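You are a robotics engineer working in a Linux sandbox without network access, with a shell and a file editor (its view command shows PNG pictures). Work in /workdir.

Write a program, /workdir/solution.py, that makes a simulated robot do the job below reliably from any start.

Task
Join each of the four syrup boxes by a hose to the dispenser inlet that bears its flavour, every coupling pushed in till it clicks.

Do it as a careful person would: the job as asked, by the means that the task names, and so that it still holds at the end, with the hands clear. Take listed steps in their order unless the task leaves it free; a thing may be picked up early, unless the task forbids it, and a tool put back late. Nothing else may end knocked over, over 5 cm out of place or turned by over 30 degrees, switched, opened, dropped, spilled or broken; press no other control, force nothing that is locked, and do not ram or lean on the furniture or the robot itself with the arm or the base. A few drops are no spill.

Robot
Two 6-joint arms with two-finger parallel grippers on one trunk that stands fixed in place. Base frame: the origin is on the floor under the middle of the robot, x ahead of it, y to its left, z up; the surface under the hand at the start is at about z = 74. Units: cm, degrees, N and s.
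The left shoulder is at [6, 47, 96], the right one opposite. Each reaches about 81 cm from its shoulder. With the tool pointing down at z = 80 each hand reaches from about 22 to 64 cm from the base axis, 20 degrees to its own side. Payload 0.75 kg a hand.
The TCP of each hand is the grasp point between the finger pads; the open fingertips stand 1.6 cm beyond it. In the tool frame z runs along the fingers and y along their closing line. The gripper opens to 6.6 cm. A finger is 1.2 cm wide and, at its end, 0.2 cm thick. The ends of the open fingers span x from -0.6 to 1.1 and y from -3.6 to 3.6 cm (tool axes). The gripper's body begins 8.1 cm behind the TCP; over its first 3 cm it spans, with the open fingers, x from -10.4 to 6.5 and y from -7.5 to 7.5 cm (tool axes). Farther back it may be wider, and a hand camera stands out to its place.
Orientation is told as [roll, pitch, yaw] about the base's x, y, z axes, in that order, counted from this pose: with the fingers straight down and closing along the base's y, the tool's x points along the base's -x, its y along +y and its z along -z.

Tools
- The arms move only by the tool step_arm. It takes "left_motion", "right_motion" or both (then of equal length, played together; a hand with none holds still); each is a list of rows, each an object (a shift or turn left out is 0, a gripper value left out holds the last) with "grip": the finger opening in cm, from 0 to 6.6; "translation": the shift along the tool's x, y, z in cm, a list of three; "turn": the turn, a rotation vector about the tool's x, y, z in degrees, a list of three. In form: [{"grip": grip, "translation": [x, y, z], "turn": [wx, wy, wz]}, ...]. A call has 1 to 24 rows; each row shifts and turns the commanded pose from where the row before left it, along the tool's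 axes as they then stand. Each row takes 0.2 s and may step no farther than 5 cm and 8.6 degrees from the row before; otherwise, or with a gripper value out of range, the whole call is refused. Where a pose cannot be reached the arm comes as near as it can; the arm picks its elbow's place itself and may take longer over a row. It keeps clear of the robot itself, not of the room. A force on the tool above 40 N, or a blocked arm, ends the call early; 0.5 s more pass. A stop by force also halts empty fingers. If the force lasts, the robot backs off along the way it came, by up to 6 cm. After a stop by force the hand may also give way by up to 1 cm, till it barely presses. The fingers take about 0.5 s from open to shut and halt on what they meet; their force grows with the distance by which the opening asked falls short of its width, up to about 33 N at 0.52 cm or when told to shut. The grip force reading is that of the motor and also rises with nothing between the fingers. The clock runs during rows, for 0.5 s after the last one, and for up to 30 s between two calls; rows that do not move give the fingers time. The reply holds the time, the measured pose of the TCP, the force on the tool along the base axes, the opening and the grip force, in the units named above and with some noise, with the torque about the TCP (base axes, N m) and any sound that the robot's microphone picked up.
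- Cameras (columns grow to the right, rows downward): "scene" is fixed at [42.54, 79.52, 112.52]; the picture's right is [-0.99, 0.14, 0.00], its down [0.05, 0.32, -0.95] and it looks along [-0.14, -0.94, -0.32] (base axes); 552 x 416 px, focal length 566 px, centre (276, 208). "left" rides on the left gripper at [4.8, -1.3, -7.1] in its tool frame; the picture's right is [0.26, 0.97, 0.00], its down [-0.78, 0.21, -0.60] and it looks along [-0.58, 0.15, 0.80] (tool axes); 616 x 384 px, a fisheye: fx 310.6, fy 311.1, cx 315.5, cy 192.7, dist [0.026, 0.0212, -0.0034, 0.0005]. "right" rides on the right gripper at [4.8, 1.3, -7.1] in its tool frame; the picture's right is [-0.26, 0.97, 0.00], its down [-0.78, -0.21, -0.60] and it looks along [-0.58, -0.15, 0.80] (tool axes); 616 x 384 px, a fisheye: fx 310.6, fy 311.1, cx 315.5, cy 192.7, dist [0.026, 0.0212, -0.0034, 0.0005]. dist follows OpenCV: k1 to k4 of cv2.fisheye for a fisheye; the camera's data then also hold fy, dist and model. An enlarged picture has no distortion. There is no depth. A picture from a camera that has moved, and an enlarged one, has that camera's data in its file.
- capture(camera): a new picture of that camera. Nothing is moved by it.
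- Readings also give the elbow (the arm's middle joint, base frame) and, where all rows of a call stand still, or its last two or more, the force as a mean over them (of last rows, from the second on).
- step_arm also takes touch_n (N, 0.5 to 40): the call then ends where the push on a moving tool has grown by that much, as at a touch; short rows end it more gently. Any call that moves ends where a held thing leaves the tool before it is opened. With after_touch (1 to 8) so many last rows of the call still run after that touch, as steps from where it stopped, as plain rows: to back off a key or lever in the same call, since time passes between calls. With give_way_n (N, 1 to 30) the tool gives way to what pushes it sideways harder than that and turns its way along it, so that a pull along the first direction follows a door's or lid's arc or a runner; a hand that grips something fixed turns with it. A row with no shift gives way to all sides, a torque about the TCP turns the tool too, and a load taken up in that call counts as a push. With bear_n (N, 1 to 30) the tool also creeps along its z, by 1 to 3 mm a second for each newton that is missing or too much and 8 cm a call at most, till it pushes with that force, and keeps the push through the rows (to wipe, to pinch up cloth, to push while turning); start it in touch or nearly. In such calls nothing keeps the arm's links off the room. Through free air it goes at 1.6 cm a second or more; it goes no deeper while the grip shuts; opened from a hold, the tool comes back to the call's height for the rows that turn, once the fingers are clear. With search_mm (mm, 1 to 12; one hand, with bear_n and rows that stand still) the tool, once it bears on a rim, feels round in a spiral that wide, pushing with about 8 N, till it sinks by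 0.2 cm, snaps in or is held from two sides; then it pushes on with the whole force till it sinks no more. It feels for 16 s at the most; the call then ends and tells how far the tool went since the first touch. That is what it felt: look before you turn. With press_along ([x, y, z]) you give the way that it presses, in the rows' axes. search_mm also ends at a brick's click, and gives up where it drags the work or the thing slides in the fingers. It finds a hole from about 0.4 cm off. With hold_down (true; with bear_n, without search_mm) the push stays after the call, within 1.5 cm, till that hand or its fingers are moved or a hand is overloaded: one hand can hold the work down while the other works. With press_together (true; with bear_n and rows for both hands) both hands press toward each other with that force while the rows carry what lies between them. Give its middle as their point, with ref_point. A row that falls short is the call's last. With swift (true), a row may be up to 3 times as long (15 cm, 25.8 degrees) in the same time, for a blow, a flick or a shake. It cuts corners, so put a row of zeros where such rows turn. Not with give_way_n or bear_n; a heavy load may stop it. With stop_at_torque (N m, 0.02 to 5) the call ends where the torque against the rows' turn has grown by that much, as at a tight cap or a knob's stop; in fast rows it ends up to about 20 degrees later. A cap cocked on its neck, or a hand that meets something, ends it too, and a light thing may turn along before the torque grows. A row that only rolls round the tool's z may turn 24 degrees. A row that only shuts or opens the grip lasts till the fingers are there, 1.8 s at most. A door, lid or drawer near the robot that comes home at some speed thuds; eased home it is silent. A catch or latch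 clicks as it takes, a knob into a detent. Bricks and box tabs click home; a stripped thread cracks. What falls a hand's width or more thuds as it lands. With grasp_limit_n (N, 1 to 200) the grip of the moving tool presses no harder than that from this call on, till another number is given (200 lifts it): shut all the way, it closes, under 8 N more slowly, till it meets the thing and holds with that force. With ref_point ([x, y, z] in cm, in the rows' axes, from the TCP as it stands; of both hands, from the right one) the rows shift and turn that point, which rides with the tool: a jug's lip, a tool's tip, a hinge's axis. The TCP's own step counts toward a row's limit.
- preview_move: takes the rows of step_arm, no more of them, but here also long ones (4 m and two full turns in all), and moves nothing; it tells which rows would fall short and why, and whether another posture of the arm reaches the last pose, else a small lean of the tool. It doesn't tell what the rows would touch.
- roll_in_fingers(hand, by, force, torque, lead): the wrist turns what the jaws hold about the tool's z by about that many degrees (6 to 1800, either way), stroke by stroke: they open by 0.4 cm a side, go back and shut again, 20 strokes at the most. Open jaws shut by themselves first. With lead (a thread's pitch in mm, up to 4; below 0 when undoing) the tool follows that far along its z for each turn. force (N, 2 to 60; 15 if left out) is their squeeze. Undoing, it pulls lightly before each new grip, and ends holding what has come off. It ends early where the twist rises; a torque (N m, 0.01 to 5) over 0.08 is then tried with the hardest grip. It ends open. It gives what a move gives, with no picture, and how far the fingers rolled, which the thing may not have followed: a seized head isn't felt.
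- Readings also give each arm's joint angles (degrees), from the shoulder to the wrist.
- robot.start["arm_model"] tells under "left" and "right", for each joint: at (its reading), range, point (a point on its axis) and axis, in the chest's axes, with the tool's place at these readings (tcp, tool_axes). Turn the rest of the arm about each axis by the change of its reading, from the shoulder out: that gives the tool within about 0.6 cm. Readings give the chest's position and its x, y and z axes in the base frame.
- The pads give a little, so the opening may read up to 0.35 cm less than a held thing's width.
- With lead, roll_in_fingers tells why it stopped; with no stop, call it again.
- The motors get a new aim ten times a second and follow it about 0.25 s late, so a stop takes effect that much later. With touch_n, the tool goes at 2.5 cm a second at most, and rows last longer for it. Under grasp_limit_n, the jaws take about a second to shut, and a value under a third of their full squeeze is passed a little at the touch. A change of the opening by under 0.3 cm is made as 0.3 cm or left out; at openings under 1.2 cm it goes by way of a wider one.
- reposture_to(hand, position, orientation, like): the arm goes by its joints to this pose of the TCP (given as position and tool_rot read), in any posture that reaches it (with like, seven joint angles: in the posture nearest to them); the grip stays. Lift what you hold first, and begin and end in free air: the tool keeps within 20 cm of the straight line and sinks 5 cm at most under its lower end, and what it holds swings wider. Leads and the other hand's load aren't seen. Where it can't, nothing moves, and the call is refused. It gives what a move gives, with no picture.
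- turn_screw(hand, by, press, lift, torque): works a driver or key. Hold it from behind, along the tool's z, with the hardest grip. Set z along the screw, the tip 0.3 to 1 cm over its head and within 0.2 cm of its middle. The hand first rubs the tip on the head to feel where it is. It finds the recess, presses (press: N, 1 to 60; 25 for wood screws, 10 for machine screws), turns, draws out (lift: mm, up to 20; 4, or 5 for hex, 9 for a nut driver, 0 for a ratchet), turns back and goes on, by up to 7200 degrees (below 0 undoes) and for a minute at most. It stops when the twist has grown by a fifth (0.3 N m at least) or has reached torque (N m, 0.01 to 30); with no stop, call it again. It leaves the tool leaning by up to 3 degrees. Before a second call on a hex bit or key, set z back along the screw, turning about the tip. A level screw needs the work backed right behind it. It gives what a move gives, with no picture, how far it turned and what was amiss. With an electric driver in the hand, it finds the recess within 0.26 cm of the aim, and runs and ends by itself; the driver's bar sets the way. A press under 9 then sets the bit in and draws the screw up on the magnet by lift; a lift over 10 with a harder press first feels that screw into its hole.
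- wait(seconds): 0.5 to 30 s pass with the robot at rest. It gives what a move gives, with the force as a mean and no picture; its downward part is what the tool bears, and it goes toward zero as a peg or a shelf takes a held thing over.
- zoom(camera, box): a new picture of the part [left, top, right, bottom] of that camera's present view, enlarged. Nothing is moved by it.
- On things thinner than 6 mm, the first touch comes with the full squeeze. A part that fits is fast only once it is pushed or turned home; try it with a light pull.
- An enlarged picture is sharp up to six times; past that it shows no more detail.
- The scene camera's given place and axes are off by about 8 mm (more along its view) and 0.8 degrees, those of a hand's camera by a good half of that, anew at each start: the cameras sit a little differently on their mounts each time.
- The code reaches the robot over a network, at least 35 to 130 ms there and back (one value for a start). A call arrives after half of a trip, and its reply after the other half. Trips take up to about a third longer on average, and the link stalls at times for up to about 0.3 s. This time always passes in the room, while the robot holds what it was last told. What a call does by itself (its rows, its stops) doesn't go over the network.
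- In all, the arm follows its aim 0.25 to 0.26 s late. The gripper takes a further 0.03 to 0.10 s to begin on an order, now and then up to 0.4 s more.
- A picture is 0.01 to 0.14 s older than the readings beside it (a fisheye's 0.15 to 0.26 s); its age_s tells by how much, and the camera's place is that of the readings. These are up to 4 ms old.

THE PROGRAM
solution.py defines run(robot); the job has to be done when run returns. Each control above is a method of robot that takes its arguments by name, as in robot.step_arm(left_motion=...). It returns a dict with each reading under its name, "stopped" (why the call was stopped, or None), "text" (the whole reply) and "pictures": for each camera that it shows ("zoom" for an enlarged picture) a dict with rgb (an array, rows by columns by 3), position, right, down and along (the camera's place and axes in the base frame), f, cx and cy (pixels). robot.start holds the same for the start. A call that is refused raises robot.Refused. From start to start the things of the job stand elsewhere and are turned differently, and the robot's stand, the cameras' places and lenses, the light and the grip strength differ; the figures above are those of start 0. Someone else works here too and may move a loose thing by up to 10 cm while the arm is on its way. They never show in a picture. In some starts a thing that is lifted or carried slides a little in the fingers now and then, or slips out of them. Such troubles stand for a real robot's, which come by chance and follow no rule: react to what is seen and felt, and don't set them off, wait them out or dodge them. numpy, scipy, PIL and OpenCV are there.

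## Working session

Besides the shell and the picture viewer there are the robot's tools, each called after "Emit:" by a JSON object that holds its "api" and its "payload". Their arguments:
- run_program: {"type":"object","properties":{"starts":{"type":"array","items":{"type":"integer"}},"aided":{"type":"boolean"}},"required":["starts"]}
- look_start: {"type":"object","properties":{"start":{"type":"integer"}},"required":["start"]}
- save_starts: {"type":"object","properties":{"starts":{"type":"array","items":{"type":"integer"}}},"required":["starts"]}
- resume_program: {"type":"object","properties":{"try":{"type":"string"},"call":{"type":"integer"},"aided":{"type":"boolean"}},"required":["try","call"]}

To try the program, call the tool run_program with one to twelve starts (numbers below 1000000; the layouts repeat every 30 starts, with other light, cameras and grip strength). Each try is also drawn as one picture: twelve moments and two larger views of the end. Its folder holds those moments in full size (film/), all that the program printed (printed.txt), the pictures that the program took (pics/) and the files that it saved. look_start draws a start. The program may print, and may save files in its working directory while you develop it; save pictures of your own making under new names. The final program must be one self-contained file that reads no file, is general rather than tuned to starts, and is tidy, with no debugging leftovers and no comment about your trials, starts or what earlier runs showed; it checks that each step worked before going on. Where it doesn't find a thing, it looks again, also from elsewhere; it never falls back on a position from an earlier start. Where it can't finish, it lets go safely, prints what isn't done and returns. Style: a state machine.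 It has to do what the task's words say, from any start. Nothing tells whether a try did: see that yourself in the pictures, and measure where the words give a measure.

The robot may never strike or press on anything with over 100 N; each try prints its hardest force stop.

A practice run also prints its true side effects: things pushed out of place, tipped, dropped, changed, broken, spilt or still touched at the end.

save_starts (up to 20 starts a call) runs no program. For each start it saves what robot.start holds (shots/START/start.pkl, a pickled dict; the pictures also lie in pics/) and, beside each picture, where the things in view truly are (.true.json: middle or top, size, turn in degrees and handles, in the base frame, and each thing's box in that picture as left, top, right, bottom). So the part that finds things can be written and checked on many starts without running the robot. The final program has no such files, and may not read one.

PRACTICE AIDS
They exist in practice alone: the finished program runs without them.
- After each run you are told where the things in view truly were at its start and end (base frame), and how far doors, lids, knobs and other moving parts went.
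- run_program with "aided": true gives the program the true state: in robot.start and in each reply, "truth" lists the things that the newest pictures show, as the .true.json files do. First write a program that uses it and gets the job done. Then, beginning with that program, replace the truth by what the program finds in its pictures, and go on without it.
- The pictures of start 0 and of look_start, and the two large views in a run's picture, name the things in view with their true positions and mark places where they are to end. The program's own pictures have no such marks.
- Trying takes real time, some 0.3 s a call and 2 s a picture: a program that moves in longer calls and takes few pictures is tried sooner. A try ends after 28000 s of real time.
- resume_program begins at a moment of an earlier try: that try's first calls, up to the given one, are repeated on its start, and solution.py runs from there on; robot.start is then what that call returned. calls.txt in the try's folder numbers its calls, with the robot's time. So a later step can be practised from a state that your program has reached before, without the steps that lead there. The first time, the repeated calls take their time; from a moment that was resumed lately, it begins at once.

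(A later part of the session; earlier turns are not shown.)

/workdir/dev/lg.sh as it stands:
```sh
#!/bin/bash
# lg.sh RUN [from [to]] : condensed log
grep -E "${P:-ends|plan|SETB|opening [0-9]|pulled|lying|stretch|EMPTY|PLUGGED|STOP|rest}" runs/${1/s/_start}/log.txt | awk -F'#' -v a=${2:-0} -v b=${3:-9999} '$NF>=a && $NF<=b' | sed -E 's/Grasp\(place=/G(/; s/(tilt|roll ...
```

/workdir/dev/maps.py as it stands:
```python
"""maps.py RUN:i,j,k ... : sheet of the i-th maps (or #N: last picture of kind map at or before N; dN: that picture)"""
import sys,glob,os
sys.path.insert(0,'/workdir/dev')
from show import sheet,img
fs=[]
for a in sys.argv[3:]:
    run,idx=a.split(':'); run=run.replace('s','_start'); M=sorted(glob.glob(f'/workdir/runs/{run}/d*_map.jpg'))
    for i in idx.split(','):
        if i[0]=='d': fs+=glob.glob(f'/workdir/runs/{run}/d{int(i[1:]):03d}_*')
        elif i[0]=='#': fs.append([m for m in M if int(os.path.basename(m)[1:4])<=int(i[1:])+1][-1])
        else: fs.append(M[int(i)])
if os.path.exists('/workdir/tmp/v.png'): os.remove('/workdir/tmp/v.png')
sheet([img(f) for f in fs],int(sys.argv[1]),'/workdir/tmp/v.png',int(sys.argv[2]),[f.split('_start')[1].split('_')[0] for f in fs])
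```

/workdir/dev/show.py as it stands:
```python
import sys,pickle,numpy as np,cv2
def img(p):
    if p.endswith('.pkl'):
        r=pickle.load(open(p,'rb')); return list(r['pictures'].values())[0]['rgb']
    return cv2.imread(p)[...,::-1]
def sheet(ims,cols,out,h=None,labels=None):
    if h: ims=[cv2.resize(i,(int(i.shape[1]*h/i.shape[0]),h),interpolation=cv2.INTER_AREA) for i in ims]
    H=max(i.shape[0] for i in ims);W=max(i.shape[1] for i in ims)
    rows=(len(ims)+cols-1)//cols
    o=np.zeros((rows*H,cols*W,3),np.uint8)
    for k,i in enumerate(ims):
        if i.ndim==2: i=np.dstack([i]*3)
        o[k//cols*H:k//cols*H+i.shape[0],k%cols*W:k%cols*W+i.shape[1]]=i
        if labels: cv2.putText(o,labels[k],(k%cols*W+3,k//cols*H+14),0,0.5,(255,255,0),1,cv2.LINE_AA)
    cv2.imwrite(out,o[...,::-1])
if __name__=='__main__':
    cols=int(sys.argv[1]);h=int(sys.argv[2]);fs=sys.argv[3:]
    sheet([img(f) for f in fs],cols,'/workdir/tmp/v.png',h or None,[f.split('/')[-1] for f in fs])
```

Emit:
{"api": "run_program", "payload": {"starts": [4,13,16,9,23,3,20,21], "aided": true}}

```text
start 4: the program ran to its end; ended at 1152 s after 888 calls; force stops 0; side effects: none; picture: runs/053_start4/film.png
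truly, at the start (base frame, cm): syrup hose middle [37.0, 37.4, 74.7]; hose coupling middle [27.8, 24.1, 74.9], turned 156.0 degrees; hose coupling middle [33.7, 21.6, 74.9], turned 159.0 degrees; syrup hose middle [42.8, 32.5, 74.7]; hose coupling middle [42.3, 16.0, 74.9], turned 7.0 degrees; hose coupling middle [49.8, 18.0, 74.9], turned 13.0 degrees; syrup hose middle [27.2, -15.2, 74.5]; hose coupling middle [26.3, 0.9, 74.9], turned 171.0 degrees; hose coupling middle [32.7, 0.0, 74.9], turned 170.0 degrees; syrup hose middle [38.0, -20.6, 74.5]; hose coupling middle [38.0, -4.4, 74.9], turned 168.0 degrees; hose coupling middle [44.2, -5.7, 74.9], turned 167.0 degrees; grape syrup box middle [60.7, 29.6, 79.7], turned -91.0 degrees; lemon syrup box middle [62.9, 43.5, 79.7], turned -90.0 degrees; drip mat middle [39.5, 9.8, 74.2], turned -91.0 degrees; syrup dispenser middle [62.9, 10.0, 89.0], turned -90.0 degrees
truly, at the end (base frame, cm): syrup hose middle [34.0, 18.3, 76.0]; hose coupling middle [49.9, 7.5, 78.2], turned -95.0 degrees; hose coupling middle [47.6, 29.7, 78.2], turned -102.0 degrees; syrup hose middle [39.2, 27.7, 77.0]; hose coupling middle [50.0, 43.4, 78.2], turned -89.0 degrees; hose coupling middle [49.9, 12.5, 78.2], turned 89.0 degrees; syrup hose middle [36.9, 3.9, 77.4]; hose coupling middle [49.9, -10.0, 78.2], turned 87.0 degrees; hose coupling middle [49.8, 17.5, 78.2], turned 87.0 degrees; syrup hose middle [35.3, -10.3, 76.1]; hose coupling middle [49.9, 2.5, 78.2], turned 89.0 degrees; hose coupling middle [49.6, -24.1, 78.2], turned 82.0 degrees; lemon syrup box middle [63.0, 43.5, 79.7], turned -90.0 degrees; grape syrup box middle [60.7, 29.6, 79.7], turned -91.0 degrees; peach syrup box middle [62.4, -25.6, 79.7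], turned -97.0 degrees; drip mat middle [39.5, 9.9, 74.2], turned -90.0 degrees
rounds 18 setbacks 2 plugged 8

start 13: the program ran to its end; ended at 1194 s after 905 calls; force stops 0; side effects: none; picture: runs/053_start13/film.png
truly, at the start (base frame, cm): syrup hose middle [26.3, 17.8, 74.5]; hose coupling middle [23.9, 1.8, 74.9], turned -179.0 degrees; hose coupling middle [30.3, 2.1, 74.9], turned 180.0 degrees; syrup hose middle [38.6, 19.1, 74.5]; hose coupling middle [34.1, 3.6, 74.9], turned 174.0 degrees; hose coupling middle [40.5, 3.1, 74.9], turned 172.0 degrees; syrup hose middle [32.6, -40.4, 74.7]; hose coupling middle [24.1, -26.2, 74.9], turned 24.0 degrees; hose coupling middle [30.0, -25.1, 74.9], turned -50.0 degrees; syrup hose middle [40.0, -37.4, 74.7]; hose coupling middle [36.4, -22.4, 74.9], turned 177.0 degrees; hose coupling middle [42.7, -20.9, 74.9], turned -179.0 degrees; mint syrup box middle [57.9, -30.0, 79.7], turned -90.0 degrees; peach syrup box middle [54.7, -42.9, 79.7], turned -91.0 degrees; syrup dispenser middle [57.9, -10.0, 89.0], turned -90.0 degrees; drip mat middle [33.3, -10.0, 74.2], turned -81.0 degrees
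truly, at the end (base frame, cm): syrup hose middle [31.4, -2.6, 76.8]; hose coupling middle [44.9, 10.0, 78.2], turned -91.0 degrees; hose coupling middle [44.9, -12.5, 78.2], turned 97.0 degrees; syrup hose middle [30.0, 7.3, 77.9]; hose coupling middle [40.9, 23.8, 78.2], turned 95.0 degrees; hose coupling middle [44.9, -7.4, 78.2], turned 89.0 degrees; syrup hose middle [33.0, -16.3, 76.4]; hose coupling middle [44.9, -29.9, 78.2], turned -90.0 degrees; hose coupling middle [44.8, -2.6, 78.2], turned 84.0 degrees; syrup hose middle [28.7, -29.3, 77.1]; hose coupling middle [44.9, -17.5, 78.2], turned -90.0 degrees; hose coupling middle [41.6, -42.6, 78.2], turned 85.0 degrees; peach syrup box middle [54.7, -42.9, 79.7], turned -91.0 degrees; lemon syrup box middle [54.0, 23.8, 79.7], turned -90.0 degrees; mint syrup box middle [57.9, -30.0, 79.7], turned -90.0 degrees; drip mat middle [33.2, -10.0, 74.2], turned -81.0 degrees
rounds 19 setbacks 3 plugged 8

start 16: the program ran to its end; ended at 826 s after 603 calls; force stops 0; side effects: none; picture: runs/053_start16/film.png
truly, at the start (base frame, cm): syrup hose middle [40.8, 33.4, 74.7]; hose coupling middle [34.3, 18.5, 74.9], turned 167.0 degrees; hose coupling middle [40.0, 17.4, 74.9], turned 167.0 degrees; syrup hose middle [47.1, 34.1, 74.6]; hose coupling middle [47.0, 17.9, 74.9], turned 8.0 degrees; hose coupling middle [53.1, 19.3, 74.9], turned 12.0 degrees; syrup hose middle [39.4, -25.8, 74.6]; hose coupling middle [33.2, -10.8, 74.9], turned 11.0 degrees; hose coupling middle [39.5, -9.8, 74.9], turned 13.0 degrees; syrup hose middle [46.1, -23.8, 74.7]; hose coupling middle [45.4, -8.1, 74.9], turned 171.0 degrees; hose coupling middle [50.8, -8.2, 74.9], turned 172.0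 degrees; drip mat middle [42.8, 4.1, 74.2], turned -97.0 degrees; mint syrup box middle [65.4, -15.2, 79.7], turned -88.0 degrees; syrup dispenser middle [67.9, 5.0, 89.0], turned -90.0 degrees
truly, at the end (base frame, cm): syrup hose middle [40.6, 41.1, 74.7]; hose coupling middle [36.5, 25.3, 74.9], turned 176.0 degrees; hose coupling middle [41.8, 25.4, 74.9], turned 173.0 degrees; syrup hose middle [45.6, 49.7, 74.7]; hose coupling middle [46.5, 32.5, 74.9], turned -169.0 degrees; hose coupling middle [51.1, 36.3, 74.9], turned -176.0 degrees; syrup hose middle [37.3, -19.5, 75.3]; hose coupling middle [52.4, -15.6, 78.2], turned -58.0 degrees; hose coupling middle [49.8, -11.3, 74.9], turned -45.0 degrees; syrup hose middle [36.7, -26.9, 75.4]; hose coupling middle [47.8, -16.1, 75.0], turned -95.0 degrees; hose coupling middle [54.9, -28.5, 78.2], turned 89.0 degrees; lemon syrup box middle [65.9, 42.6, 79.7], turned -63.0 degrees
rounds 100 setbacks 13 plugged 2
Not done: no coupling has clicked into the lemon box.
Not done: no coupling has clicked into the lemon inlet.
Not done: no coupling has clicked into the grape box.
Not done: no coupling has clicked into the grape inlet.
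Not done: no coupling has clicked into the mint inlet.
Not done: no coupling has clicked into the peach inlet.

start 9: the program ran to its end; ended at 1590 s after 1236 calls; force stops 0; side effects: none; picture: runs/053_start9/film.png
truly, at the start (base frame, cm): syrup hose middle [28.7, 26.2, 74.5]; hose coupling middle [28.5, 10.1, 74.9], turned -171.0 degrees; hose coupling middle [34.8, 11.2, 74.9], turned -173.0 degrees; syrup hose middle [40.7, 27.3, 74.5]; hose coupling middle [39.5, 11.2, 74.9], turned -174.0 degrees; hose coupling middle [45.9, 12.0, 74.9], turned -176.0 degrees; syrup hose middle [38.5, -35.6, 74.6]; hose coupling middle [38.3, -19.8, 75.0], turned -121.0 degrees; hose coupling middle [44.2, -20.2, 75.0], turned -114.0 degrees; syrup hose middle [41.0, -25.5, 74.6]; hose coupling middle [31.8, -12.2, 74.9], turned -155.0 degrees; hose coupling middle [37.8, -9.7, 74.9], turned -159.0 degrees; drip mat middle [41.3, 1.4, 74.2], turned -87.0 degrees; grape syrup box middle [61.1, 20.1, 79.7], turned -87.0 degrees; mint syrup box middle [61.1, -20.2, 79.7], turned -89.0 degrees; syrup dispenser middle [62.9, 0.0, 89.0], turned -90.0 degrees
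truly, at the end (base frame, cm): syrup hose middle [36.1, 7.6, 75.9]; hose coupling middle [48.2, 19.4, 78.2], turned -88.0 degrees; hose coupling middle [50.0, -2.5, 78.2], turned 90.0 degrees; syrup hose middle [36.2, 17.9, 76.1]; hose coupling middle [50.0, 2.5, 78.2], turned 89.0 degrees; hose coupling middle [49.9, 33.5, 78.2], turned 99.0 degrees; syrup hose middle [37.6, -17.5, 77.2]; hose coupling middle [49.9, -7.5, 78.1], turned 89.0 degrees; hose coupling middle [49.2, -34.2, 78.2], turned 83.0 degrees; syrup hose middle [38.3, -9.7, 77.8]; hose coupling middle [48.0, -20.5, 78.2], turned 97.0 degrees; hose coupling middle [49.8, 7.4, 78.2], turned -90.0 degrees; peach syrup box middle [62.2, -35.2, 79.7], turned -94.0 degrees; lemon syrup box middle [62.9, 33.5, 79.7], turned -90.0 degrees
rounds 28 setbacks 6 plugged 8

start 23: the program ran to its end; ended at 1246 s after 904 calls; force stops 0; side effects: sl hose3 a on the floor; sl hose3 b on the floor; picture: runs/053_start23/film.png
truly, at the start (base frame, cm): syrup hose middle [35.4, 34.8, 74.5]; hose coupling middle [33.8, 18.8, 74.9], turned -176.0 degrees; hose coupling middle [40.2, 19.4, 74.9], turned -178.0 degrees; syrup hose middle [50.6, 35.3, 74.5]; hose coupling middle [44.8, 20.3, 74.9], turned 169.0 degrees; hose coupling middle [51.1, 19.2, 74.9], turned 167.0 degrees; syrup hose middle [37.2, -23.0, 74.8]; hose coupling middle [30.4, -8.5, 74.9], turned 8.0 degrees; hose coupling middle [37.7, -6.5, 75.0], turned -108.0 degrees; syrup hose middle [39.1, -20.0, 74.8]; hose coupling middle [43.7, -4.7, 74.9], turned -26.0 degrees; hose coupling middle [48.7, -7.1, 74.9], turned -25.0 degrees; drip mat middle [42.7, 6.2, 74.2], turned -87.0 degrees; grape syrup box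 middle [67.9, 25.0, 79.7], turned -90.0 degrees; mint syrup box middle [67.9, -15.0, 79.7], turned -90.0 degrees; syrup dispenser middle [67.9, 5.0, 89.0], turned -90.0 degrees
truly, at the end (base frame, cm): syrup hose middle [41.1, 13.5, 77.5]; hose coupling middle [54.9, 24.9, 78.2], turned 94.0 degrees; hose coupling middle [54.9, 2.5, 78.2], turned 89.0 degrees; syrup hose middle [41.9, 22.9, 77.4]; hose coupling middle [54.5, 38.3, 78.2], turned 92.0 degrees; hose coupling middle [54.9, 7.5, 78.2], turned 120.0 degrees; syrup hose middle [25.9, 6.9, 0.5]; hose coupling middle [33.3, -7.5, 0.9], turned -162.0 degrees; hose coupling middle [30.1, -8.0, 1.0], turned 29.0 degrees; syrup hose middle [42.3, -1.2, 76.8]; hose coupling middle [54.9, -14.9, 78.2], turned 86.0 degrees; hose coupling middle [54.8, 12.4, 78.2], turned -83.0 degrees
rounds 100 setbacks 13 plugged 6
Not done: no coupling has clicked into the peach box.
Not done: no coupling has clicked into the peach inlet.

start 3: the program ran to its end; ended at 1983 s after 1409 calls; force stops 0; side effects: none; picture: runs/053_start3/film.png
truly, at the start (base frame, cm): syrup hose middle [31.1, 27.1, 75.0]; hose coupling middle [29.2, 11.9, 75.0], turned -171.0 degrees; hose coupling middle [35.4, 11.8, 74.9], turned -166.0 degrees; syrup hose middle [38.1, 25.9, 75.4]; hose coupling middle [49.8, 15.9, 74.9], turned 44.0 degrees; hose coupling middle [53.1, 20.9, 75.0], turned 53.0 degrees; syrup hose middle [46.1, -28.8, 74.5]; hose coupling middle [33.9, -18.2, 74.9], turned -144.0 degrees; hose coupling middle [39.0, -14.3, 74.9], turned -143.0 degrees; syrup hose middle [52.0, -28.3, 77.9]; hose coupling middle [45.8, -14.8, 74.9], turned 15.0 degrees; hose coupling middle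 [52.0, -13.1, 74.9], turned 13.0 degrees; drip mat middle [44.1, -3.4, 74.2], turned -88.0 degrees; grape syrup box middle [66.3, 14.1, 79.7], turned -90.0 degrees; mint syrup box middle [67.1, -23.7, 79.7], turned -89.0 degrees; syrup dispenser middle [67.9, -5.0, 89.0], turned -90.0 degrees
truly, at the end (base frame, cm): syrup hose middle [39.2, 3.8, 76.0]; hose coupling middle [53.2, 14.2, 78.1], turned 54.0 degrees; hose coupling middle [54.9, -7.5, 78.2], turned 77.0 degrees; syrup hose middle [41.4, 10.4, 78.0]; hose coupling middle [54.9, -2.6, 78.2], turned 91.0 degrees; hose coupling middle [52.7, 28.4, 78.2], turned 101.0 degrees; syrup hose middle [40.6, -10.2, 77.3]; hose coupling middle [54.0, -23.9, 78.2], turned -87.0 degrees; hose coupling middle [54.9, 2.4, 78.2], turned 91.0 degrees; syrup hose middle [39.4, -24.9, 77.5]; hose coupling middle [54.8, -12.5, 78.2], turned -86.0 degrees; hose coupling middle [52.4, -39.2, 78.2], turned 8.0 degrees; peach syrup box middle [65.3, -40.5, 79.7], turned -96.0 degrees; lemon syrup box middle [65.1, 32.6, 79.7], turned -72.0 degrees
rounds 35 setbacks 9 plugged 8

start 20: the program ran to its end; ended at 1582 s after 1270 calls; force stops 0; side effects: none; picture: runs/053_start20/film.png
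truly, at the start (base frame, cm): syrup hose middle [29.5, 35.6, 75.0]; hose coupling middle [28.2, 20.6, 74.9], turned 3.0 degrees; hose coupling middle [32.1, 19.2, 75.0], turned -34.0 degrees; syrup hose middle [31.6, 34.0, 74.7]; hose coupling middle [38.7, 20.2, 74.9], turned 39.0 degrees; hose coupling middle [42.3, 22.0, 74.9], turned 31.0 degrees; syrup hose middle [33.2, -26.1, 74.5]; hose coupling middle [29.3, -10.5, 74.9], turned -178.0 degrees; hose coupling middle [35.7, -10.2, 74.9], turned -179.0 degrees; syrup hose middle [44.8, -22.0, 74.5]; hose coupling middle [41.1, -6.3, 74.9], turned -179.0 degrees; hose coupling middle [47.5, -6.1, 74.9], turned -180.0 degrees; drip mat middle [38.5, 4.7, 74.2], turned -82.0 degrees; mint syrup box middle [62.9, -15.0, 79.7], turned -90.0 degrees; peach syrup box middle [61.3, -31.4, 79.7], turned -104.0 degrees; syrup dispenser middle [62.9, 5.0, 89.0], turned -90.0 degrees
truly, at the end (base frame, cm): syrup hose middle [37.2, 25.8, 80.1]; hose coupling middle [48.5, 25.7, 78.1], turned 105.0 degrees; hose coupling middle [49.1, 38.6, 78.2], turned 106.0 degrees; syrup hose middle [34.8, 18.8, 77.1]; hose coupling middle [49.9, 7.5, 78.2], turned 90.0 degrees; hose coupling middle [49.2, 24.6, 74.9], turned 82.0 degrees; syrup hose middle [37.1, -0.8, 77.0]; hose coupling middle [49.9, -15.0, 78.2], turned -75.0 degrees; hose coupling middle [49.9, 12.5, 78.2], turned 83.0 degrees; syrup hose middle [36.9, -14.4, 76.7]; hose coupling middle [48.8, -28.4, 78.2], turned -102.0 degrees; hose coupling middle [50.0, -2.5, 78.2], turned 85.0 degrees; lemon syrup box middle [61.7, 42.0, 79.7], turned -75.0 degrees; peach syrup box middle [61.5, -31.5, 79.7], turned -104.0 degrees; grape syrup box middle [61.5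, 25.0, 79.7], turned -93.0 degrees
rounds 100 setbacks 13 plugged 7
Not done: no coupling has clicked into the grape inlet.

start 21: the program ran to its end; ended at 881 s after 695 calls; force stops 0; side effects: none; picture: runs/053_start21/film.png
truly, at the start (base frame, cm): syrup hose middle [33.4, 19.6, 74.5]; hose coupling middle [27.0, 4.8, 74.9], turned 167.0 degrees; hose coupling middle [33.3, 3.5, 74.9], turned 165.0 degrees; syrup hose middle [44.0, 20.4, 74.5]; hose coupling middle [39.3, 4.9, 74.9], turned 173.0 degrees; hose coupling middle [45.6, 4.3, 74.9], turned 171.0 degrees; syrup hose middle [35.7, -39.9, 74.7]; hose coupling middle [28.5, -26.2, 74.9], turned 16.0 degrees; hose coupling middle [30.4, -24.7, 74.9], turned -24.0 degrees; syrup hose middle [41.6, -36.4, 74.7]; hose coupling middle [38.5, -20.6, 74.9], turned 0.0 degrees; hose coupling middle [44.8, -20.7, 74.9], turned -1.0 degrees; drip mat middle [40.8, -6.8, 74.2], turned -91.0 degrees; mint syrup box middle [61.6, -23.8, 79.7], turned -90.0 degrees; grape syrup box middle [62.8, 14.2, 79.7], turned -92.0 degrees; peach syrup box middle [60.3, -41.3, 79.7], turned -106.0 degrees
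truly, at the end (base frame, cm): syrup hose middle [36.8, 3.6, 76.0]; hose coupling middle [49.7, 14.6, 78.2], turned 94.0 degrees; hose coupling middle [49.9, -7.5, 78.2], turned 93.0 degrees; syrup hose middle [36.8, 12.9, 77.5]; hose coupling middle [49.9, 28.5, 78.2], turned 91.0 degrees; hose coupling middle [49.8, -2.4, 78.2], turned 89.0 degrees; syrup hose middle [38.2, -11.3, 77.1]; hose coupling middle [48.6, -23.8, 78.2], turned -91.0 degrees; hose coupling middle [49.9, 2.4, 78.2], turned -77.0 degrees; syrup hose middle [34.4, -22.6, 76.1]; hose coupling middle [49.9, -12.5, 78.2], turned -91.0 degrees; hose coupling middle [47.8, -37.7, 78.2], turned 63.0 degrees; peach syrup box middle [60.3, -41.3, 79.7], turned -106.0 degrees; lemon syrup box middle [62.9, 28.5, 79.7], turned -90.0 degrees; mint syrup box middle [61.6, -23.8, 79.7], turned -90.0 degrees
rounds 13 setbacks 0 plugged 8
```

```bash
cd /workdir; cp -r dev/parts dev/parts_053; python3 dev/sum.py 053 | cut -c1-1900
```

```text
== 053_start13
 | gb m11 L TUG#3 | gb m16 L !!pick stopped in row 7 (left hand): held thin #12 | gb m16 L p2.9 OK | mb m2 R TUG#32 HASTEN#37 | mb m16 R !!pick stopped in row 7 (right hand): held thi #41 | mb m16 R p2.9 OK | pb m3 R !!go_to_coupling coupling does not lie open wh #64 | pb m16 R TUG#65 | pb m15 R OK | gi m24 R shift | gi m35 R OK | mi m16 R OK | lb m1 L OK | li m12 L shift | li m22 L OK | pi m1 R TUG#180 | pi m24 R OK || PAIRS ['grb gri', 'leb lei', 'mib mii', 'peb pei'] #207
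== 053_start16
 | mb m1 R TUG#3 HASTEN#8 | mb m4 R OK | pb m37 R OK | gb m2 L TUG#46 HASTEN#51 | gb m5 L !!pick finger has come down on something #55 | gb m0 L !!pick finger has come down on something #60 | gb m4 L p2.9 !!pick finger has come down on something #65 | gb m3 L p2.9 !!pick finger has come down on something #70 | gb m4 L p3.9 !!pick finger has come down on something #75 | gb m3 L !!pick finger has come down on something #80 | gb m3 L p3.9 !!pick finger has come down on something #85 | gb m3 L !!pick finger has come down on something #90 | lb m4 L !!pick finger has come down on something #95 | lb m4 L !!pick finger has come down on something #100 | lb m4 L p2.9 !!pick finger has come down on something #105 | lb m4 L p3.9 !!pick finger has come down on something #110 | lb m4 L p2.9 !!pick finger has come down on something #115 || PAIRS ['lo lo', 'lo mib', 'lo peb'] #119
== 053_start20
 | mb m5 R TUG#3 | mb m7 R OK | gb m5 L TUG#27 | gb m3 L TUG#32 | gb m11 L TUG#37 HASTEN#42 | gb m4 L OK | lb m14 L WRONG#63 !!go_to_coupling coupling does not lie open wh #67 | lb m10 L TUG#68 | lb m2 L OK | mi m27 L shift p3.3b | mi m41 L OK !!gi m2 choose it not clear which coupling ends hose #121 | gi m13 L TUG#122 | gi m7 L WRONG#127 !!go_to_coupling coupling does not lie open wh #131 | gi m2 L TUG#132 ? !!pick fingers do not hold what they should #136 | gi m1 L TUG#137 ? !!go_to_coupling hose does not lie where it wa #140 | gi m0 L TUG#141 !!pick fingers do not hold what they should #145 !!gi m10 choose no coupling can grasped #146 | gi m4 L TUG#147 !!draw_free hose caught #151 | gi m1 L TUG#152 !!draw_free hose caught #156 | pb m4 R OK | pi m20 R TUG#180 | pi m21 R !!press coupling does not click #250 | pi m50 R OK !!li m0 choose it not clear which coupling ends hose #270 |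 li m11 L WRONG#271 OK !!gi m5 choose no coupling can grasped #294 !!gi m6 choose no coupling can grasped #295 || PAIRS ['grb leb', 'lei lo', 'mib mii', 'peb pei'] #299
== 053_start21
 | gb m10 L TUG#3 | gb m12 L OK | mb m4 R TUG#31 HASTEN#36 | mb m7 R OK | pb m10 R OK | gi m28 L shift | gi m34 R OK | mi m23 R OK | lb m4 L OK | li m22 L OK | pi m25 R OK || PAIRS ['grb gri', 'leb lei', 'mib mii', 'peb pei'] #199
== 053_start23
 | mb m5 R TUG#3 !!draw_free hose caught #7 | mb m5 R TUG#8 | mb m4 R LOW OK | gb m9 L TUG#31 | gb m9 L LOW OK !!mi m1 choose it not clear which coupling ends hose #55 | mi m2 R shift ? LOW | mi m18 L shift LOW | mi m28 L LOW OK | gi m29 L LOW OK | pb m11 R WRONG#107 LOW !!go_to_coupling coupling does not lie open wh #111 | pb m6 R WRONG#112 LOW !!go_to_coupling coupling does not lie open wh #116 | pb m2 L shift p2.2b WRONG#117 LOW !!go_to_coupling coupling does not lie open wh #121 | pb m1 R p2.9 WRONG#122 LOW !!go_to_coupling coupling does not lie open wh #126 | pb m5 R p2.9 WRONG#127 LOW !!go_to_coupling coupling does not lie open wh #131 | pb m5 R p3.9 WRONG#132 LOW !!go_to_coupling coupling does not lie open wh #136 | pb m2 L shift p3.3b WRONG#137 LOW !!go_to_coupling coupling does not lie open wh #141 | pb m1 R shift p2.2 WRONG#142 LOW !!go_to_coupling coupling does not lie open wh #146 | pb m0 R WRONG#147 LOW !!go_to_coupling pose out of reach #149 | lb m4 L LOW OK | li m20 L TUG#172 | li m46 L LOW OK | pb m1 R WRONG#199 LOW !!go_to_coupling coupling does not lie open wh #203 !!pb m- choose no coupling can grasped #204 || PAIRS ['grb gri', 'leb lei', 'lo lo', 'mib mii'] #208
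== 053_start3
 | gb m5 L TUG#3 HASTEN#8 | gb m0 L OK | lb m3 L OK | mb m3 R TUG#50 HASTEN#55 | mb m7 R OK | pb m3 R WRONG#76 !!go_to_coupling coupling does not lie open wh #80 | pb m9 R p2.9 OK !!gi m3 choose it not clear which coupling ends hose #101 | gi m2 L TUG#102 ? | gi m6 L shift | gi m28 R OK | mi m28 R shift | mi m23 L shift | mi m22 R !!carry coupling cannot plugged in as it lies  #149 | mi m27 R shift | mi m17 R OK | li m23 L shift | li m17 R shift | li m26 R shift | li m25 R shift | li m24 R shift | li m4 R WRONG#205 !!go_to_coupling coupling does not lie open wh #209 | li m6 R p2.9 !!pick finger has come down on something #214 | li m2 R p2.9 WRONG#215 !!go_to_coupling coupling does not lie open wh #219 | li m1 R shift p3.3b | pi m14 R OK | li m0 R WRONG#245 !!go_to_coupling coupling does not lie open wh #249 | li m8 R shift p4.1 | li m23 R shift | li m8 R shift p4.1 | li m3 L TUG#266 !!pick fingers do not hold what they should #270 | li m6 R TUG#271 !!draw_free hose caught #275 | li m2 R OK || PAIRS ['grb gri', 'leb lei', 'mib mii', 'peb pei'] #299
== 053_start4
 | mb m13 R TUG#3 | mb m14 R OK | gb m2 L TUG#30 HASTEN#35 | gb m3 L OK | lb m16 L !!pick finger has come down on something #60 | lb m5 L p3.9 OK | mi m22 L shift | mi m38 L OK !!gi m4 choose it not clear which coupling ends hose #104 | gi m3 L shift ? | gi m0 L TUG#110 ? | gi m1 L OK | pb m4 R OK | pi m22 R TUG#160 | pi m17 R OK | li m13 L OK || PAIRS ['grb gri', 'leb lei', 'mib mii', 'peb pei'] #211
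== 053_start9
 | mb m2 R TUG#3 HASTEN#8 | mb m1 R OK | pb m22 R OK | gb m9 L TUG#46 | gb m8 L OK | mi m20 R shift | mi m18 L shift p3.3b !!mi m0 choose it not clear which coupling ends hose #85 | mi m6 L shift p3.3b | mi m8 R !!carry coupling cannot plugged in as it lies  #98 | mi m10 L shift | mi m11 R !!carry coupling cannot plugged in as it lies  #112 | mi m14 L shift | mi m21 R !!carry coupling cannot plugged in as it lies  #126 | gi m21 L p2.9 OK | pi m28 R TUG#151 !!pi m3 choose it not clear which coupling ends hose #156 | pi m1 R shift ? p4.1 WRONG#157 | pi m12 R TUG#162 | pi m2 R shift ? p4.1 WRONG#167 !!pick fingers do not hold what they should #171 | pi m3 R OK | lb m3 L OK | li m12 L TUG#216 | li m19 L OK | mi m20 L shift p3.3b | mi m20 L OK || PAIRS ['grb gri', 'leb lei', 'mib mii', 'peb pei'] #273
```

```bash
cd /workdir; dev/lg.sh 053s16 51 61 | cut -c1-220; python3 dev/maps.py 4 330 053s16:#46,#51,d53,d54,d55,d58,d59,d60
```

```text
 ends 8.1@[34.89 24.99] 12.8@[40.29 25.59] 13.2@[48.92 35.99] 21.0@[44.73 32.19] #51
 plan 0.00 left L([34.5 22.01] [0.13 0.99 0. ]) G(3.3, 25, 0, 3.4, deeper=0) carry #51
 lying [ 1.02 -0.51 -1.05] [ 0.05 1. -0.03] 0.89 #54
 lying [0.24 0.05 0.01] [ 0.05 1. -0.03] 0.81 #55
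SETBACK pick a finger has come down on something #55
 ends 11.3@[36.75 23.9 ] 11.8@[42.15 24.3 ] 15.3@[50.77 35.1 ] 20.1@[46.38 31.3 ] #56
 plan 0.00 left L([42.15 21.3] [0. 1. 0.]) G(3.3, 25, 0, 3.4, deeper=0) carry #56
 lying [ 0.38 -0.48 -1.01] [ 0.05 1. -0.03] 0.88 #59
 lying [ 0.01 0.1 -0.03] [ 0.05 1. -0.03] 0.81 #60
SETBACK pick a finger has come down on something #60
 ends 10.3@[35.69 23.82] 14.6@[49.52 34.62] 18.7@[41.3 24.02] 21.6@[45.53 30.83] #61
 plan 0.00 left L([35.3 20.85] [0.13 0.99 0. ]) G(2.9, 25, 0, 2.7, deeper=0) carry #61
```

View /workdir/tmp/v.png

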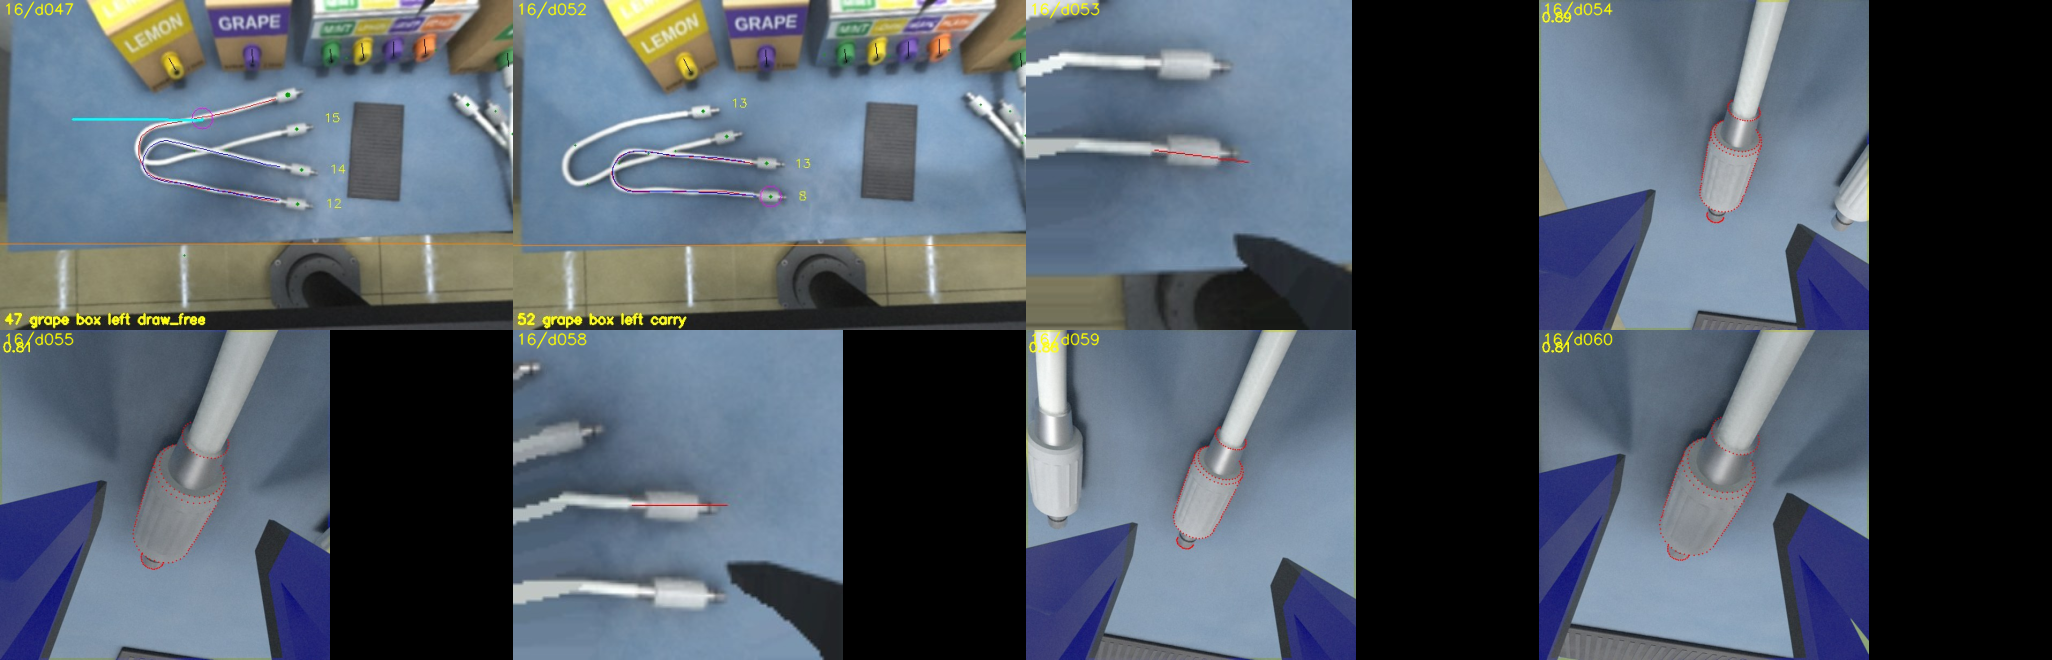

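```bash
cd /workdir; grep -n "camera" runs/053_start16/log.txt | head; grep -E "down.*#(55|60|65|70|50)$" runs/053_start16/log.txt | head -50; grep -h camera runs/05[23]_start*/log.txt | cut -c1-60
```

```text
2:  camera left [ 0.22  0.32 -1.57] 0.88 #1
3:  camera right [-0.63  0.29  0.58] 0.97 #2
   down [-0.64  0.07  2.23] [-5.8  1.6  2.1] #50
   down [-0.22 -0.01  1.73] [-3.7  1.3  2.6] #50
   down [-0.26 -0.06  1.15] [-6.5  2.4  2.8] #50
   down [-0.05 -0.12  0.69] [-7.1  2.2  1.5] #50
   down [-0.03 -0.14  0.11] [-4.9  2.5  2.5] #50
   down [ 0.19 -0.09 -0.01] [-2.3  0.5  2.1] #50
   down [ 0.23 -0.08 -0.05] [ 0.  -1.2  8. ] #50
   down 27.70 -0.46 0.65 #50
   down 28.10 -4.00 0.65 #50
   down 27.90 -1.83 0.65 #50
   down 27.80 -2.54 0.65 #50
   down 27.60 -1.90 0.65 #50
   down 27.40 -2.67 0.65 #50
   down 27.80 -2.28 0.65 #50
   down 27.60 -2.41 0.65 #50
   down 27.80 -2.03 0.65 #50
   down 28.00 -1.91 0.65 #50
   down 27.60 -1.42 0.65 #50
   down 28.20 0.08 0.65 #50
   down 27.70 -1.86 0.65 #50
   down 27.60 -1.26 0.65 #50
   down 28.30 -3.13 0.65 #50
   down 28.40 -1.76 0.65 #50
   down 27.60 -2.66 0.65 #50
   down [-0.54  0.21  2.32] [-4.4  2.8  1.9] #55
   down [-0.05  0.07  1.81] [-4.5  1.9  2.8] #55
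   down [0.03 0.05 1.45] [-6.6  5.3 10.5] #55
SETBACK pick a finger has come down on something #55
   down [-0.01  0.09  2.42] [-5.2  2.5  2.2] #60
   down [ 0.33 -0.05  2.12] [-0.1  0.9  2.7] #60
   down [ 0.11 -0.17  1.64] [0.9 0.1 2. ] #60
   down [-0.01 -0.09  1.45] [-1.4  1.3 10.8] #60
SETBACK pick a finger has come down on something #60
   down [-0.07  0.08  2.38] [-4.2  2.1  3.2] #65
   down [0.07 0.01 1.91] [-3.   0.9  3.2] #65
   down [ 0.23 -0.02  1.5 ] [-2.9  2.4  6.3] #65
   down [ 0.27 -0.04  1.49] [-4.9  7.6 18.1] #65
SETBACK pick a finger has come down on something #65
   down [ 0.02 -0.01  2.4 ] [-4.9  2.9  1.8] #70
   down [-0.01  0.01  1.88] [-5.4  2.1  3.2] #70
   down [ 0.04 -0.01  1.44] [-5.   5.3  6.8] #70
   down [ 0.17 -0.03  1.43] [-6.1  7.  17.8] #70
SETBACK pick a finger has come down on something #70
  camera left [-0.32  0.28  0.76] 1.00 #1
  camera right [-0.64  0.05  0.38] 0.87 #2
  camera left [-0.63  0.22  0.2 ] 1.00 #1
  camera right [ 0.36  0.09 -0.21] 0.74 #2
  camera left [-0.25  0.43 -0.16] 0.80 #1
  camera right [-0.62  0.3   0.58] 0.98 #2
  camera left [ 0.65 -0.01 -0.12] 0.82 #1
  camera right [0.34 0.27 0.8 ] 1.00 #2
  camera left [-0.01  0.28 -0.01] 0.98 #1
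  camera right [-0.81  0.32  0.57] 1.00 #2
  camera left [-0.32  0.21  0.13] 0.88 #1
  camera right [-0.19 -0.36  0.21] 1.00 #2
  camera left [ 0.05  0.21 -0.1 ] 1.00 #1
  camera right [-0.9  -0.25  1.16] 0.79 #2
  camera left [-0.5   0.1  -0.15] 0.91 #1
  camera right [-0.78  0.35 -0.09] 1.00 #2
  camera left [-0.01  0.12 -0.66] 0.94 #1
  camera right [ 0.05 -0.07  0.05] 1.00 #2
  camera left [ 0.72 -0.06 -0.46] 0.88 #1
  camera right [ 0.25  0.19 -0.02] 0.76 #2
  camera left [-0.64  0.2   0.21] 1.00 #1
  camera right [ 0.37  0.1  -0.18] 0.74 #2
  camera left [ 0.22  0.32 -1.57] 0.88 #1
  camera right [-0.63  0.29  0.58] 0.97 #2
  camera left [-0.01  0.28 -0.01] 0.98 #1
  camera right [-0.81  0.32  0.56] 1.00 #2
  camera left [-0.32  0.21  0.14] 0.85 #1
  camera right [-0.22 -0.36  0.2 ] 1.00 #2
  camera left [ 0.05  0.21 -0.1 ] 1.00 #1
  camera right [-0.93 -0.24  1.22] 0.76 #2
  camera left [-0.5   0.1  -0.15] 0.91 #1
  camera right [-0.83  0.37 -0.08] 1.00 #2
  camera left [-0.01  0.09 -0.66] 0.97 #1
  camera right [ 0.04 -0.07  0.05] 1.00 #2
  camera left [ 0.72 -0.06 -0.46] 0.87 #1
  camera right [ 0.23  0.21 -0.04] 0.74 #2
```

```bash
cd /workdir; cat dev/parts/b_vision.py; python3 dev/maps.py 2 450 053s16:d1 052s16:d1 053s21:d2 053s20:d2
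```

```text
# ------------------------------------------------------------------ pictures and outline fitting

class Picture:
    """An image with the model of the camera that took it."""

    def __init__(self, data):
        self.rgb = data['rgb']
        self.size = np.array(self.rgb.shape[1::-1])
        self.eye = np.array(data['position'], float)
        self.axes = np.array([data['right'], data['down'], data['along']], float)
        self.focal = np.array([data['f'], data.get('fy', data['f'])])
        self.centre = np.array([data['cx'], data['cy']])
        self.fisheye = data['dist'] if data.get('model') == 'fisheye' else None
        self.log = np.log(cv2.GaussianBlur(self.rgb.astype('f4'), (0, 0), 0.8) + 15)
        self.clear = np.pad(np.ones(self.size[::-1] - 8, bool), 4)

    def project(self, points):
        local = (points - self.eye) @ self.axes.T
        sideways, ahead = local[..., :2], local[..., 2:]
        if self.fisheye is None:
            return self.centre + self.focal * sideways / np.maximum(ahead, 1e-3)
        radius = np.linalg.norm(sideways, axis=-1, keepdims=True) + 1e-9
        angle = np.arctan2(radius, ahead)
        bent = angle * np.polyval([*self.fisheye[::-1], 1], angle ** 2)
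        return self.centre + self.focal * sideways * bent / radius

    def ray(self, pixels):
        sideways = (np.asarray(pixels) - self.centre) / self.focal
        bent = np.linalg.norm(sideways, axis=-1, keepdims=True) + 1e-9
        angle = np.arctan(bent)
        for _ in range(0 if self.fisheye is None else 6):
            angle = bent / np.polyval([*self.fisheye[::-1], 1], angle ** 2)
        return np.concatenate([sideways / bent * np.sin(angle), np.cos(angle)], -1) @ self.axes

    def point(self, pixels, height):
        """Where the rays of these pixels come down to a height."""
        rays = self.ray(pixels)
        return self.eye + rays * (self.eye[2] - height) / np.maximum(-rays[..., 2:], 0.05)

    def shows(self, pixels):
        column, row = np.moveaxis(np.clip(pixels, 0, self.size - 1).astype(int), -1, 0)
        return self.clear[row, column]

    def leave_out(self, fingers, pose):
        """Marks the pixels that show the fingers."""
        pixels = np.indices(self.size).T + 0.5
        self.clear &= ~fingers.hide(pose.to_tool(self.eye), self.ray(pixels) @ pose.axes)

    def heighten_colours(self):
        """Lets edges between grey and coloured things count for more than those of mere shading."""
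        self.log += 1.5 * (self.log - self.log.mean(2, keepdims=True))

    def pixels_per_cm(self, point):
        return np.linalg.norm(self.project(point + 0.1 * self.axes[0]) - self.project(point)) * 10


def sample(image, pixels):
    """Values of an image at a two-dimensional array of places."""
    return cv2.remap(image, (pixels - 0.5).astype('f4'), None, cv2.INTER_LINEAR, borderMode=cv2.BORDER_REPLICATE)


@dataclass
class Lathe:
    """A turned shape, given by pairs (distance from its front end, radius)."""
    middle: float
    profile: list
    rims: list
    flanks: list

    def hides(self, line, eye, points):
        """Which of the points lie behind this shape as seen from the eye."""
        steps = np.r_[0.03, np.arange(0.06, 7, 0.07)][:, None]
        local = (points[:, None] + steps * unit(eye - points)[:, None] - line.origin) @ axes_along(line.axis).T
        lengths, radii = np.array(self.profile).T
        radius = np.interp(local[..., 0], lengths + 1e-6 * np.arange(len(lengths)), radii, left=0, right=0)
        return (np.hypot(local[..., 1], local[..., 2]) < radius - 0.004).any(1)

    def outline(self, line, eye):
        """Points of the visible edges, and the edges' directions there."""
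        frame = axes_along(line.axis)
        seen_from = frame @ (eye - line.origin)
        facing = np.arctan2(seen_from[2], seen_from[1])
        rows = []
        around = facing + (np.arange(40) + 0.5) * np.pi / 20
        for length, radius in self.rims:
            rows += [(length, radius * np.cos(a), radius * np.sin(a), 0, -np.sin(a), np.cos(a)) for a in around]
        for first, last, radius in self.flanks:
            half = np.arccos(min(1, radius / np.hypot(*seen_from[1:])))
            for a, length in itertools.product((facing - half, facing + half), np.arange(first, last, 0.12)):
                rows.append((length, radius * np.cos(a), radius * np.sin(a), 1, 0, 0))
        rows = np.array(rows)
        points, tangents = line.origin + rows[:, :3] @ frame, rows[:, 3:] @ frame
        visible = ~self.hides(line, eye, points)
        return points[visible], tangents[visible]


SOCKET = Lathe(middle=1.1,
               profile=[(0, 1.15), (0.1, 1.25), (1.8, 1.25), (1.8, 1.49), (2.2, 1.49)],
               rims=[(0, 0.52), (0, 1.15), (0.1, 1.25), (1.8, 1.25), (1.8, 1.49), (2.2, 1.49)],
               flanks=[(0.2, 1.8, 1.25)])
COUPLING = Lathe(middle=3.1,
                 profile=[(0, 0.29), (0.12, 0.385), (1.48, 0.385), (1.48, 0.8), (1.58, 0.9), (4.59, 0.9), (4.69, 0.8),
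                          (4.69, 0.6), (5.7, 0.53), (5.7, 0.4), (6.7, 0.4)],
                 rims=[(0.12, 0.385), (1.58, 0.9), (4.59, 0.9), (4.69, 0.8), (5.7, 0.53)],
                 flanks=[(1.64, 2.05, 0.9), (2.2, 4.1, 0.92), (4.2, 4.59, 0.9)])
SOCKET_LENGTH = 2.2
STEM_LENGTH = 1.48
COUPLING_LENGTH = 5.7


class Fingers:
    """The two fingers as the hand's camera sees them, in the tool's axes."""
    # One finger, shut: its knuckle, down its rear edge, across its tip and up its front edge.
    CORNERS = np.array([(1.8, 6, -2.7), (1.8, 2.05, -2.7), (1.45, 1.53, -1.47), (0.8, 0.18, 1.66),
                        (0.63, 0.02, 1.67), (-0.19, 0.02, 1.67), (-1.25, 0.31, -1.44)])
    middle = 0.0

    def __init__(self, opening):
        self.corners = {side: (self.CORNERS + opening / 2 * Y) * [1, side, 1] for side in (1, -1)}

    def outline(self, line, eye):
        edges = [(corners[i], corners[i + 1]) for corners in self.corners.values() for i in (2, 4, 5)]
        rows = [(a + along * unit(b - a), unit(b - a)) for a, b in edges
                for along in np.arange(0.1, np.linalg.norm(b - a) - 0.05, 0.12)]
        return line.origin + np.array(rows)[:, 0], np.array(rows)[:, 1]

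    def hide(self, eye, rays):
        hidden = False
        for side, corners in self.corners.items():
            normals = -side * unit(np.cross(corners[:-1] - eye, corners[1:] - eye))
            knuckle, _, rear, _, tip, front = np.moveaxis(rays @ normals.T > -0.012, -1, 0)
            hidden = hidden | (knuckle | rear) & tip & front
        return hidden


# The share of an outline that has to meet edges for a fit to count.
LEAST_SHARE = 0.5


def edge_normals(picture, points, tangents):
    pixels = picture.project(points)
    along = unit(picture.project(points + 0.01 * tangents) - pixels)
    return pixels, np.c_[-along[:, 1], along[:, 0]]


def likely_lines(picture, shape, guess, shifts, axes, blur):
    """The shifted and turned guesses whose outlines agree best with the picture's edges, the best first."""
    middle = guess.at(shape.middle)
    sigma = blur * picture.pixels_per_cm(middle)
    smooth = cv2.GaussianBlur(picture.log, (0, 0), max(0.5, sigma / 3))
    dx, dy = (cv2.Sobel(smooth, -1, *order, scale=sigma / 8) for order in ((1, 0), (0, 1)))
    tensor = np.dstack([(dx * dx - dy * dy).sum(2), 2 * (dx * dy).sum(2), (dx * dx + dy * dy).sum(2)])
    tensor = cv2.GaussianBlur(tensor[..., :2] / (tensor[..., 2:] + 0.015) * picture.clear[..., None], (0, 0), sigma)
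    tensor -= cv2.GaussianBlur(tensor, (0, 0), 3 * sigma)
    found = []
    for axis in axes:
        line = Line(middle - shape.middle * axis, axis)
        points, tangents = (part[::2] for part in shape.outline(line, picture.eye))
        nx, ny = edge_normals(picture, points, tangents)[1].T
        pixels = picture.project(points + shifts[:, None])
        scores = sample(tensor, pixels).reshape(len(shifts), -1) @ np.c_[nx * nx - ny * ny, 2 * nx * ny].ravel() / len(points)
        best = []
        for i in np.argsort(-scores)[:100]:
            if len(best) < 3 and all(np.linalg.norm(shifts[i] - shifts[j]) > 8 * blur for j in best):
                best.append(i)
        found += [(scores[i], line.shifted(shifts[i])) for i in best]
    return [line for _, line in sorted(found, key=lambda item: -item[0])]


def nearest_edges(picture, pixels, normals, reach):
    """For each pixel the offset of the clearest edge nearby along its normal, and whether there is one."""
    offsets = np.arange(-reach - 2, reach + 2.1, 0.5)
    across = pixels[:, None] + normals[:, None] * offsets[:, None]
    along = normals[:, None, ::-1] * [2, -2]
    values = sum(sample(picture.log, across + side * along) for side in (-1, 0, 1)) / 3
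    slope, offsets = np.linalg.norm(values[:, 4:] - values[:, :-4], axis=2), offsets[3:-3]
    before, here, after = slope[:, :-2], slope[:, 1:-1], slope[:, 2:]
    merit = ((here > before) & (here >= after)) * np.minimum(here, 0.3) * np.exp(-(offsets / reach) ** 2)
    best = np.arange(len(pixels)), merit.argmax(1)
    fraction = 0.25 * (after - before)[best] / np.maximum((2 * here - before - after)[best], 1e-6)
    return offsets[best[1]] + fraction, (merit[best] > 0) & (here[best] > 0.05)


def refine(picture, shape, line, fixed_axis=False, covered=None):
    """Fits the shape's outline to the edges; returns its line and the share of the outline that met one."""
    scale = picture.pixels_per_cm(line.at(1))
    damping = np.diag([2, 2, 2] + [1e9 if fixed_axis else 50] * 2)
    share = 0.0
    for reach in np.maximum(np.array([0.14, 0.1, 0.07, 0.05, 0.035, 0.025, 0.025]) * scale, 2):
        points, tangents = shape.outline(line, picture.eye)
        usable = picture.shows(picture.project(points))
        if covered is not None:
            usable &= ~covered(points)
        if usable.sum() < 0.35 * len(points):
            return line, 0.0
        points = points[usable]
        pixels, normals = edge_normals(picture, points, tangents[usable])
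        offsets, present = nearest_edges(picture, pixels, normals, reach)
        pivots = axes_along(line.axis)[1:]
        moves = [*np.eye(3), *(np.cross(pivot, points - line.origin) for pivot in pivots)]
        slopes = np.array([((picture.project(points + 1e-3 * move) - pixels) * normals).sum(1) for move in moves]) * 1e3
        change = np.zeros(5)
        for _ in range(6):
            misses = offsets - change @ slopes
            weighted = slopes * present / (1 + (misses / max(reach / 4, 0.6)) ** 2)
            change = np.linalg.solve(weighted @ slopes.T + damping, weighted @ offsets)
        line = Line(line.origin + change[:3], turn(change[3:] @ pivots) @ line.axis)
        share = np.mean(present & (np.abs(misses) < 1))
    return line, share


def locate(picture, shape, guess, shifts, axes, blur=0.07, **options):
    """The best fit of the shape among the shifts and axes around the guess, and its share of met edges."""
    best = guess, 0.0
    for count, start in enumerate(likely_lines(picture, shape, guess, shifts, axes, blur)[:12]):
        best = max(best, refine(picture, shape, start, **options), key=lambda fit: fit[1])
        if count >= 2 and best[1] > 0.75:
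            break
    # A fit that is only half good has often taken one rim for the next, or a groove for the flank.
    sight = unit(best[0].at(shape.middle) - picture.eye)
    for along, deeper in [(0.15, 0), (-0.15, 0), (0, -0.7), (0, 0.7), (0.3, 0), (-0.3, 0), (0, -1.4), (0, 1.4),
                          (0.6, 0), (-0.6, 0), (0.15, -0.7), (-0.15, -0.7), (0.15, 0), (-0.15, 0)]:
        if 0.35 < best[1] < 0.75:
            axis = guess.axis if deeper else best[0].axis
            start = Line(best[0].at(shape.middle) + (along - shape.middle) * axis + deeper * sight, axis)
            best = max(best, refine(picture, shape, start, **options), key=lambda fit: fit[1])
    return best


def shifts_in_view(picture, point, sideways, deep):
    """Shifts of a point: finely across the line of sight, coarsely along it."""
    across = np.arange(-sideways, sideways + 1e-6, 0.1)
    return grid(np.arange(-deep, deep + 1e-6, 0.5), across, across) @ axes_along(unit(point - picture.eye))


def axes_near(axis, yaws=(0,), pitches=(0,)):
    _, left, up = axes_along(axis)
    return [turn(np.radians(yaw * up + pitch * left)) @ axis for yaw in yaws for pitch in pitches]


# ------------------------------------------------------------------ sockets

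# Colours as log(red / green), log(blue / green).
FLAVOURS = {'lemon': (0.17, -1.5), 'grape': (0.3, 0.85), 'mint': (-0.9, -0.4), 'peach': (0.65, -0.8)}


def colour_likeness(picture, flavour):
    colour = np.array(FLAVOURS[flavour], 'f4')
    chroma = (picture.log[..., ::2] - picture.log[..., 1:2]) / (colour @ colour)
    return np.clip(chroma @ colour - 1.5 * np.abs(chroma @ (colour[::-1] * [1, -1])), 0, 1).astype('f4') * picture.clear


def colour_spots(picture, flavour, pixels_per_cm, least):
    """The pixels of the socket-sized spots of a flavour's colour, the clearest first."""
    likeness = colour_likeness(picture, flavour)
    inner, outer = (cv2.GaussianBlur(likeness, (0, 0), width * pixels_per_cm) for width in (0.8, 1.6))
    contrast = inner - outer
    peaks = np.argwhere((contrast > least) & (contrast == ndimage.maximum_filter(contrast, int(3 * pixels_per_cm))))
    return [peak[::-1] + 0.5 for peak in sorted(peaks, key=lambda peak: -contrast[tuple(peak)])]


def fit_socket(picture, flavour, middle, axis, yaws, deep):
    """The socket of this flavour whose middle lies near the given one, or None."""
    level = unit(axis * LEVEL)
    line, share = locate(picture, SOCKET, Line(middle - SOCKET.middle * level, level),
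                         shifts_in_view(picture, middle, 1.5, deep), axes_near(level, yaws, (-4, 4)))
    note('  fit', line, share)
    face = line.origin + 0.85 * np.array([heading(a) for a in np.arange(0, 6.2, 0.3)])[:, [2, 0, 1]] @ axes_along(line.axis)
    coloured = np.median(sample(colour_likeness(picture, flavour), picture.project(face[None]))) > 0.2
    return line if coloured and share > LEAST_SHARE else None
```

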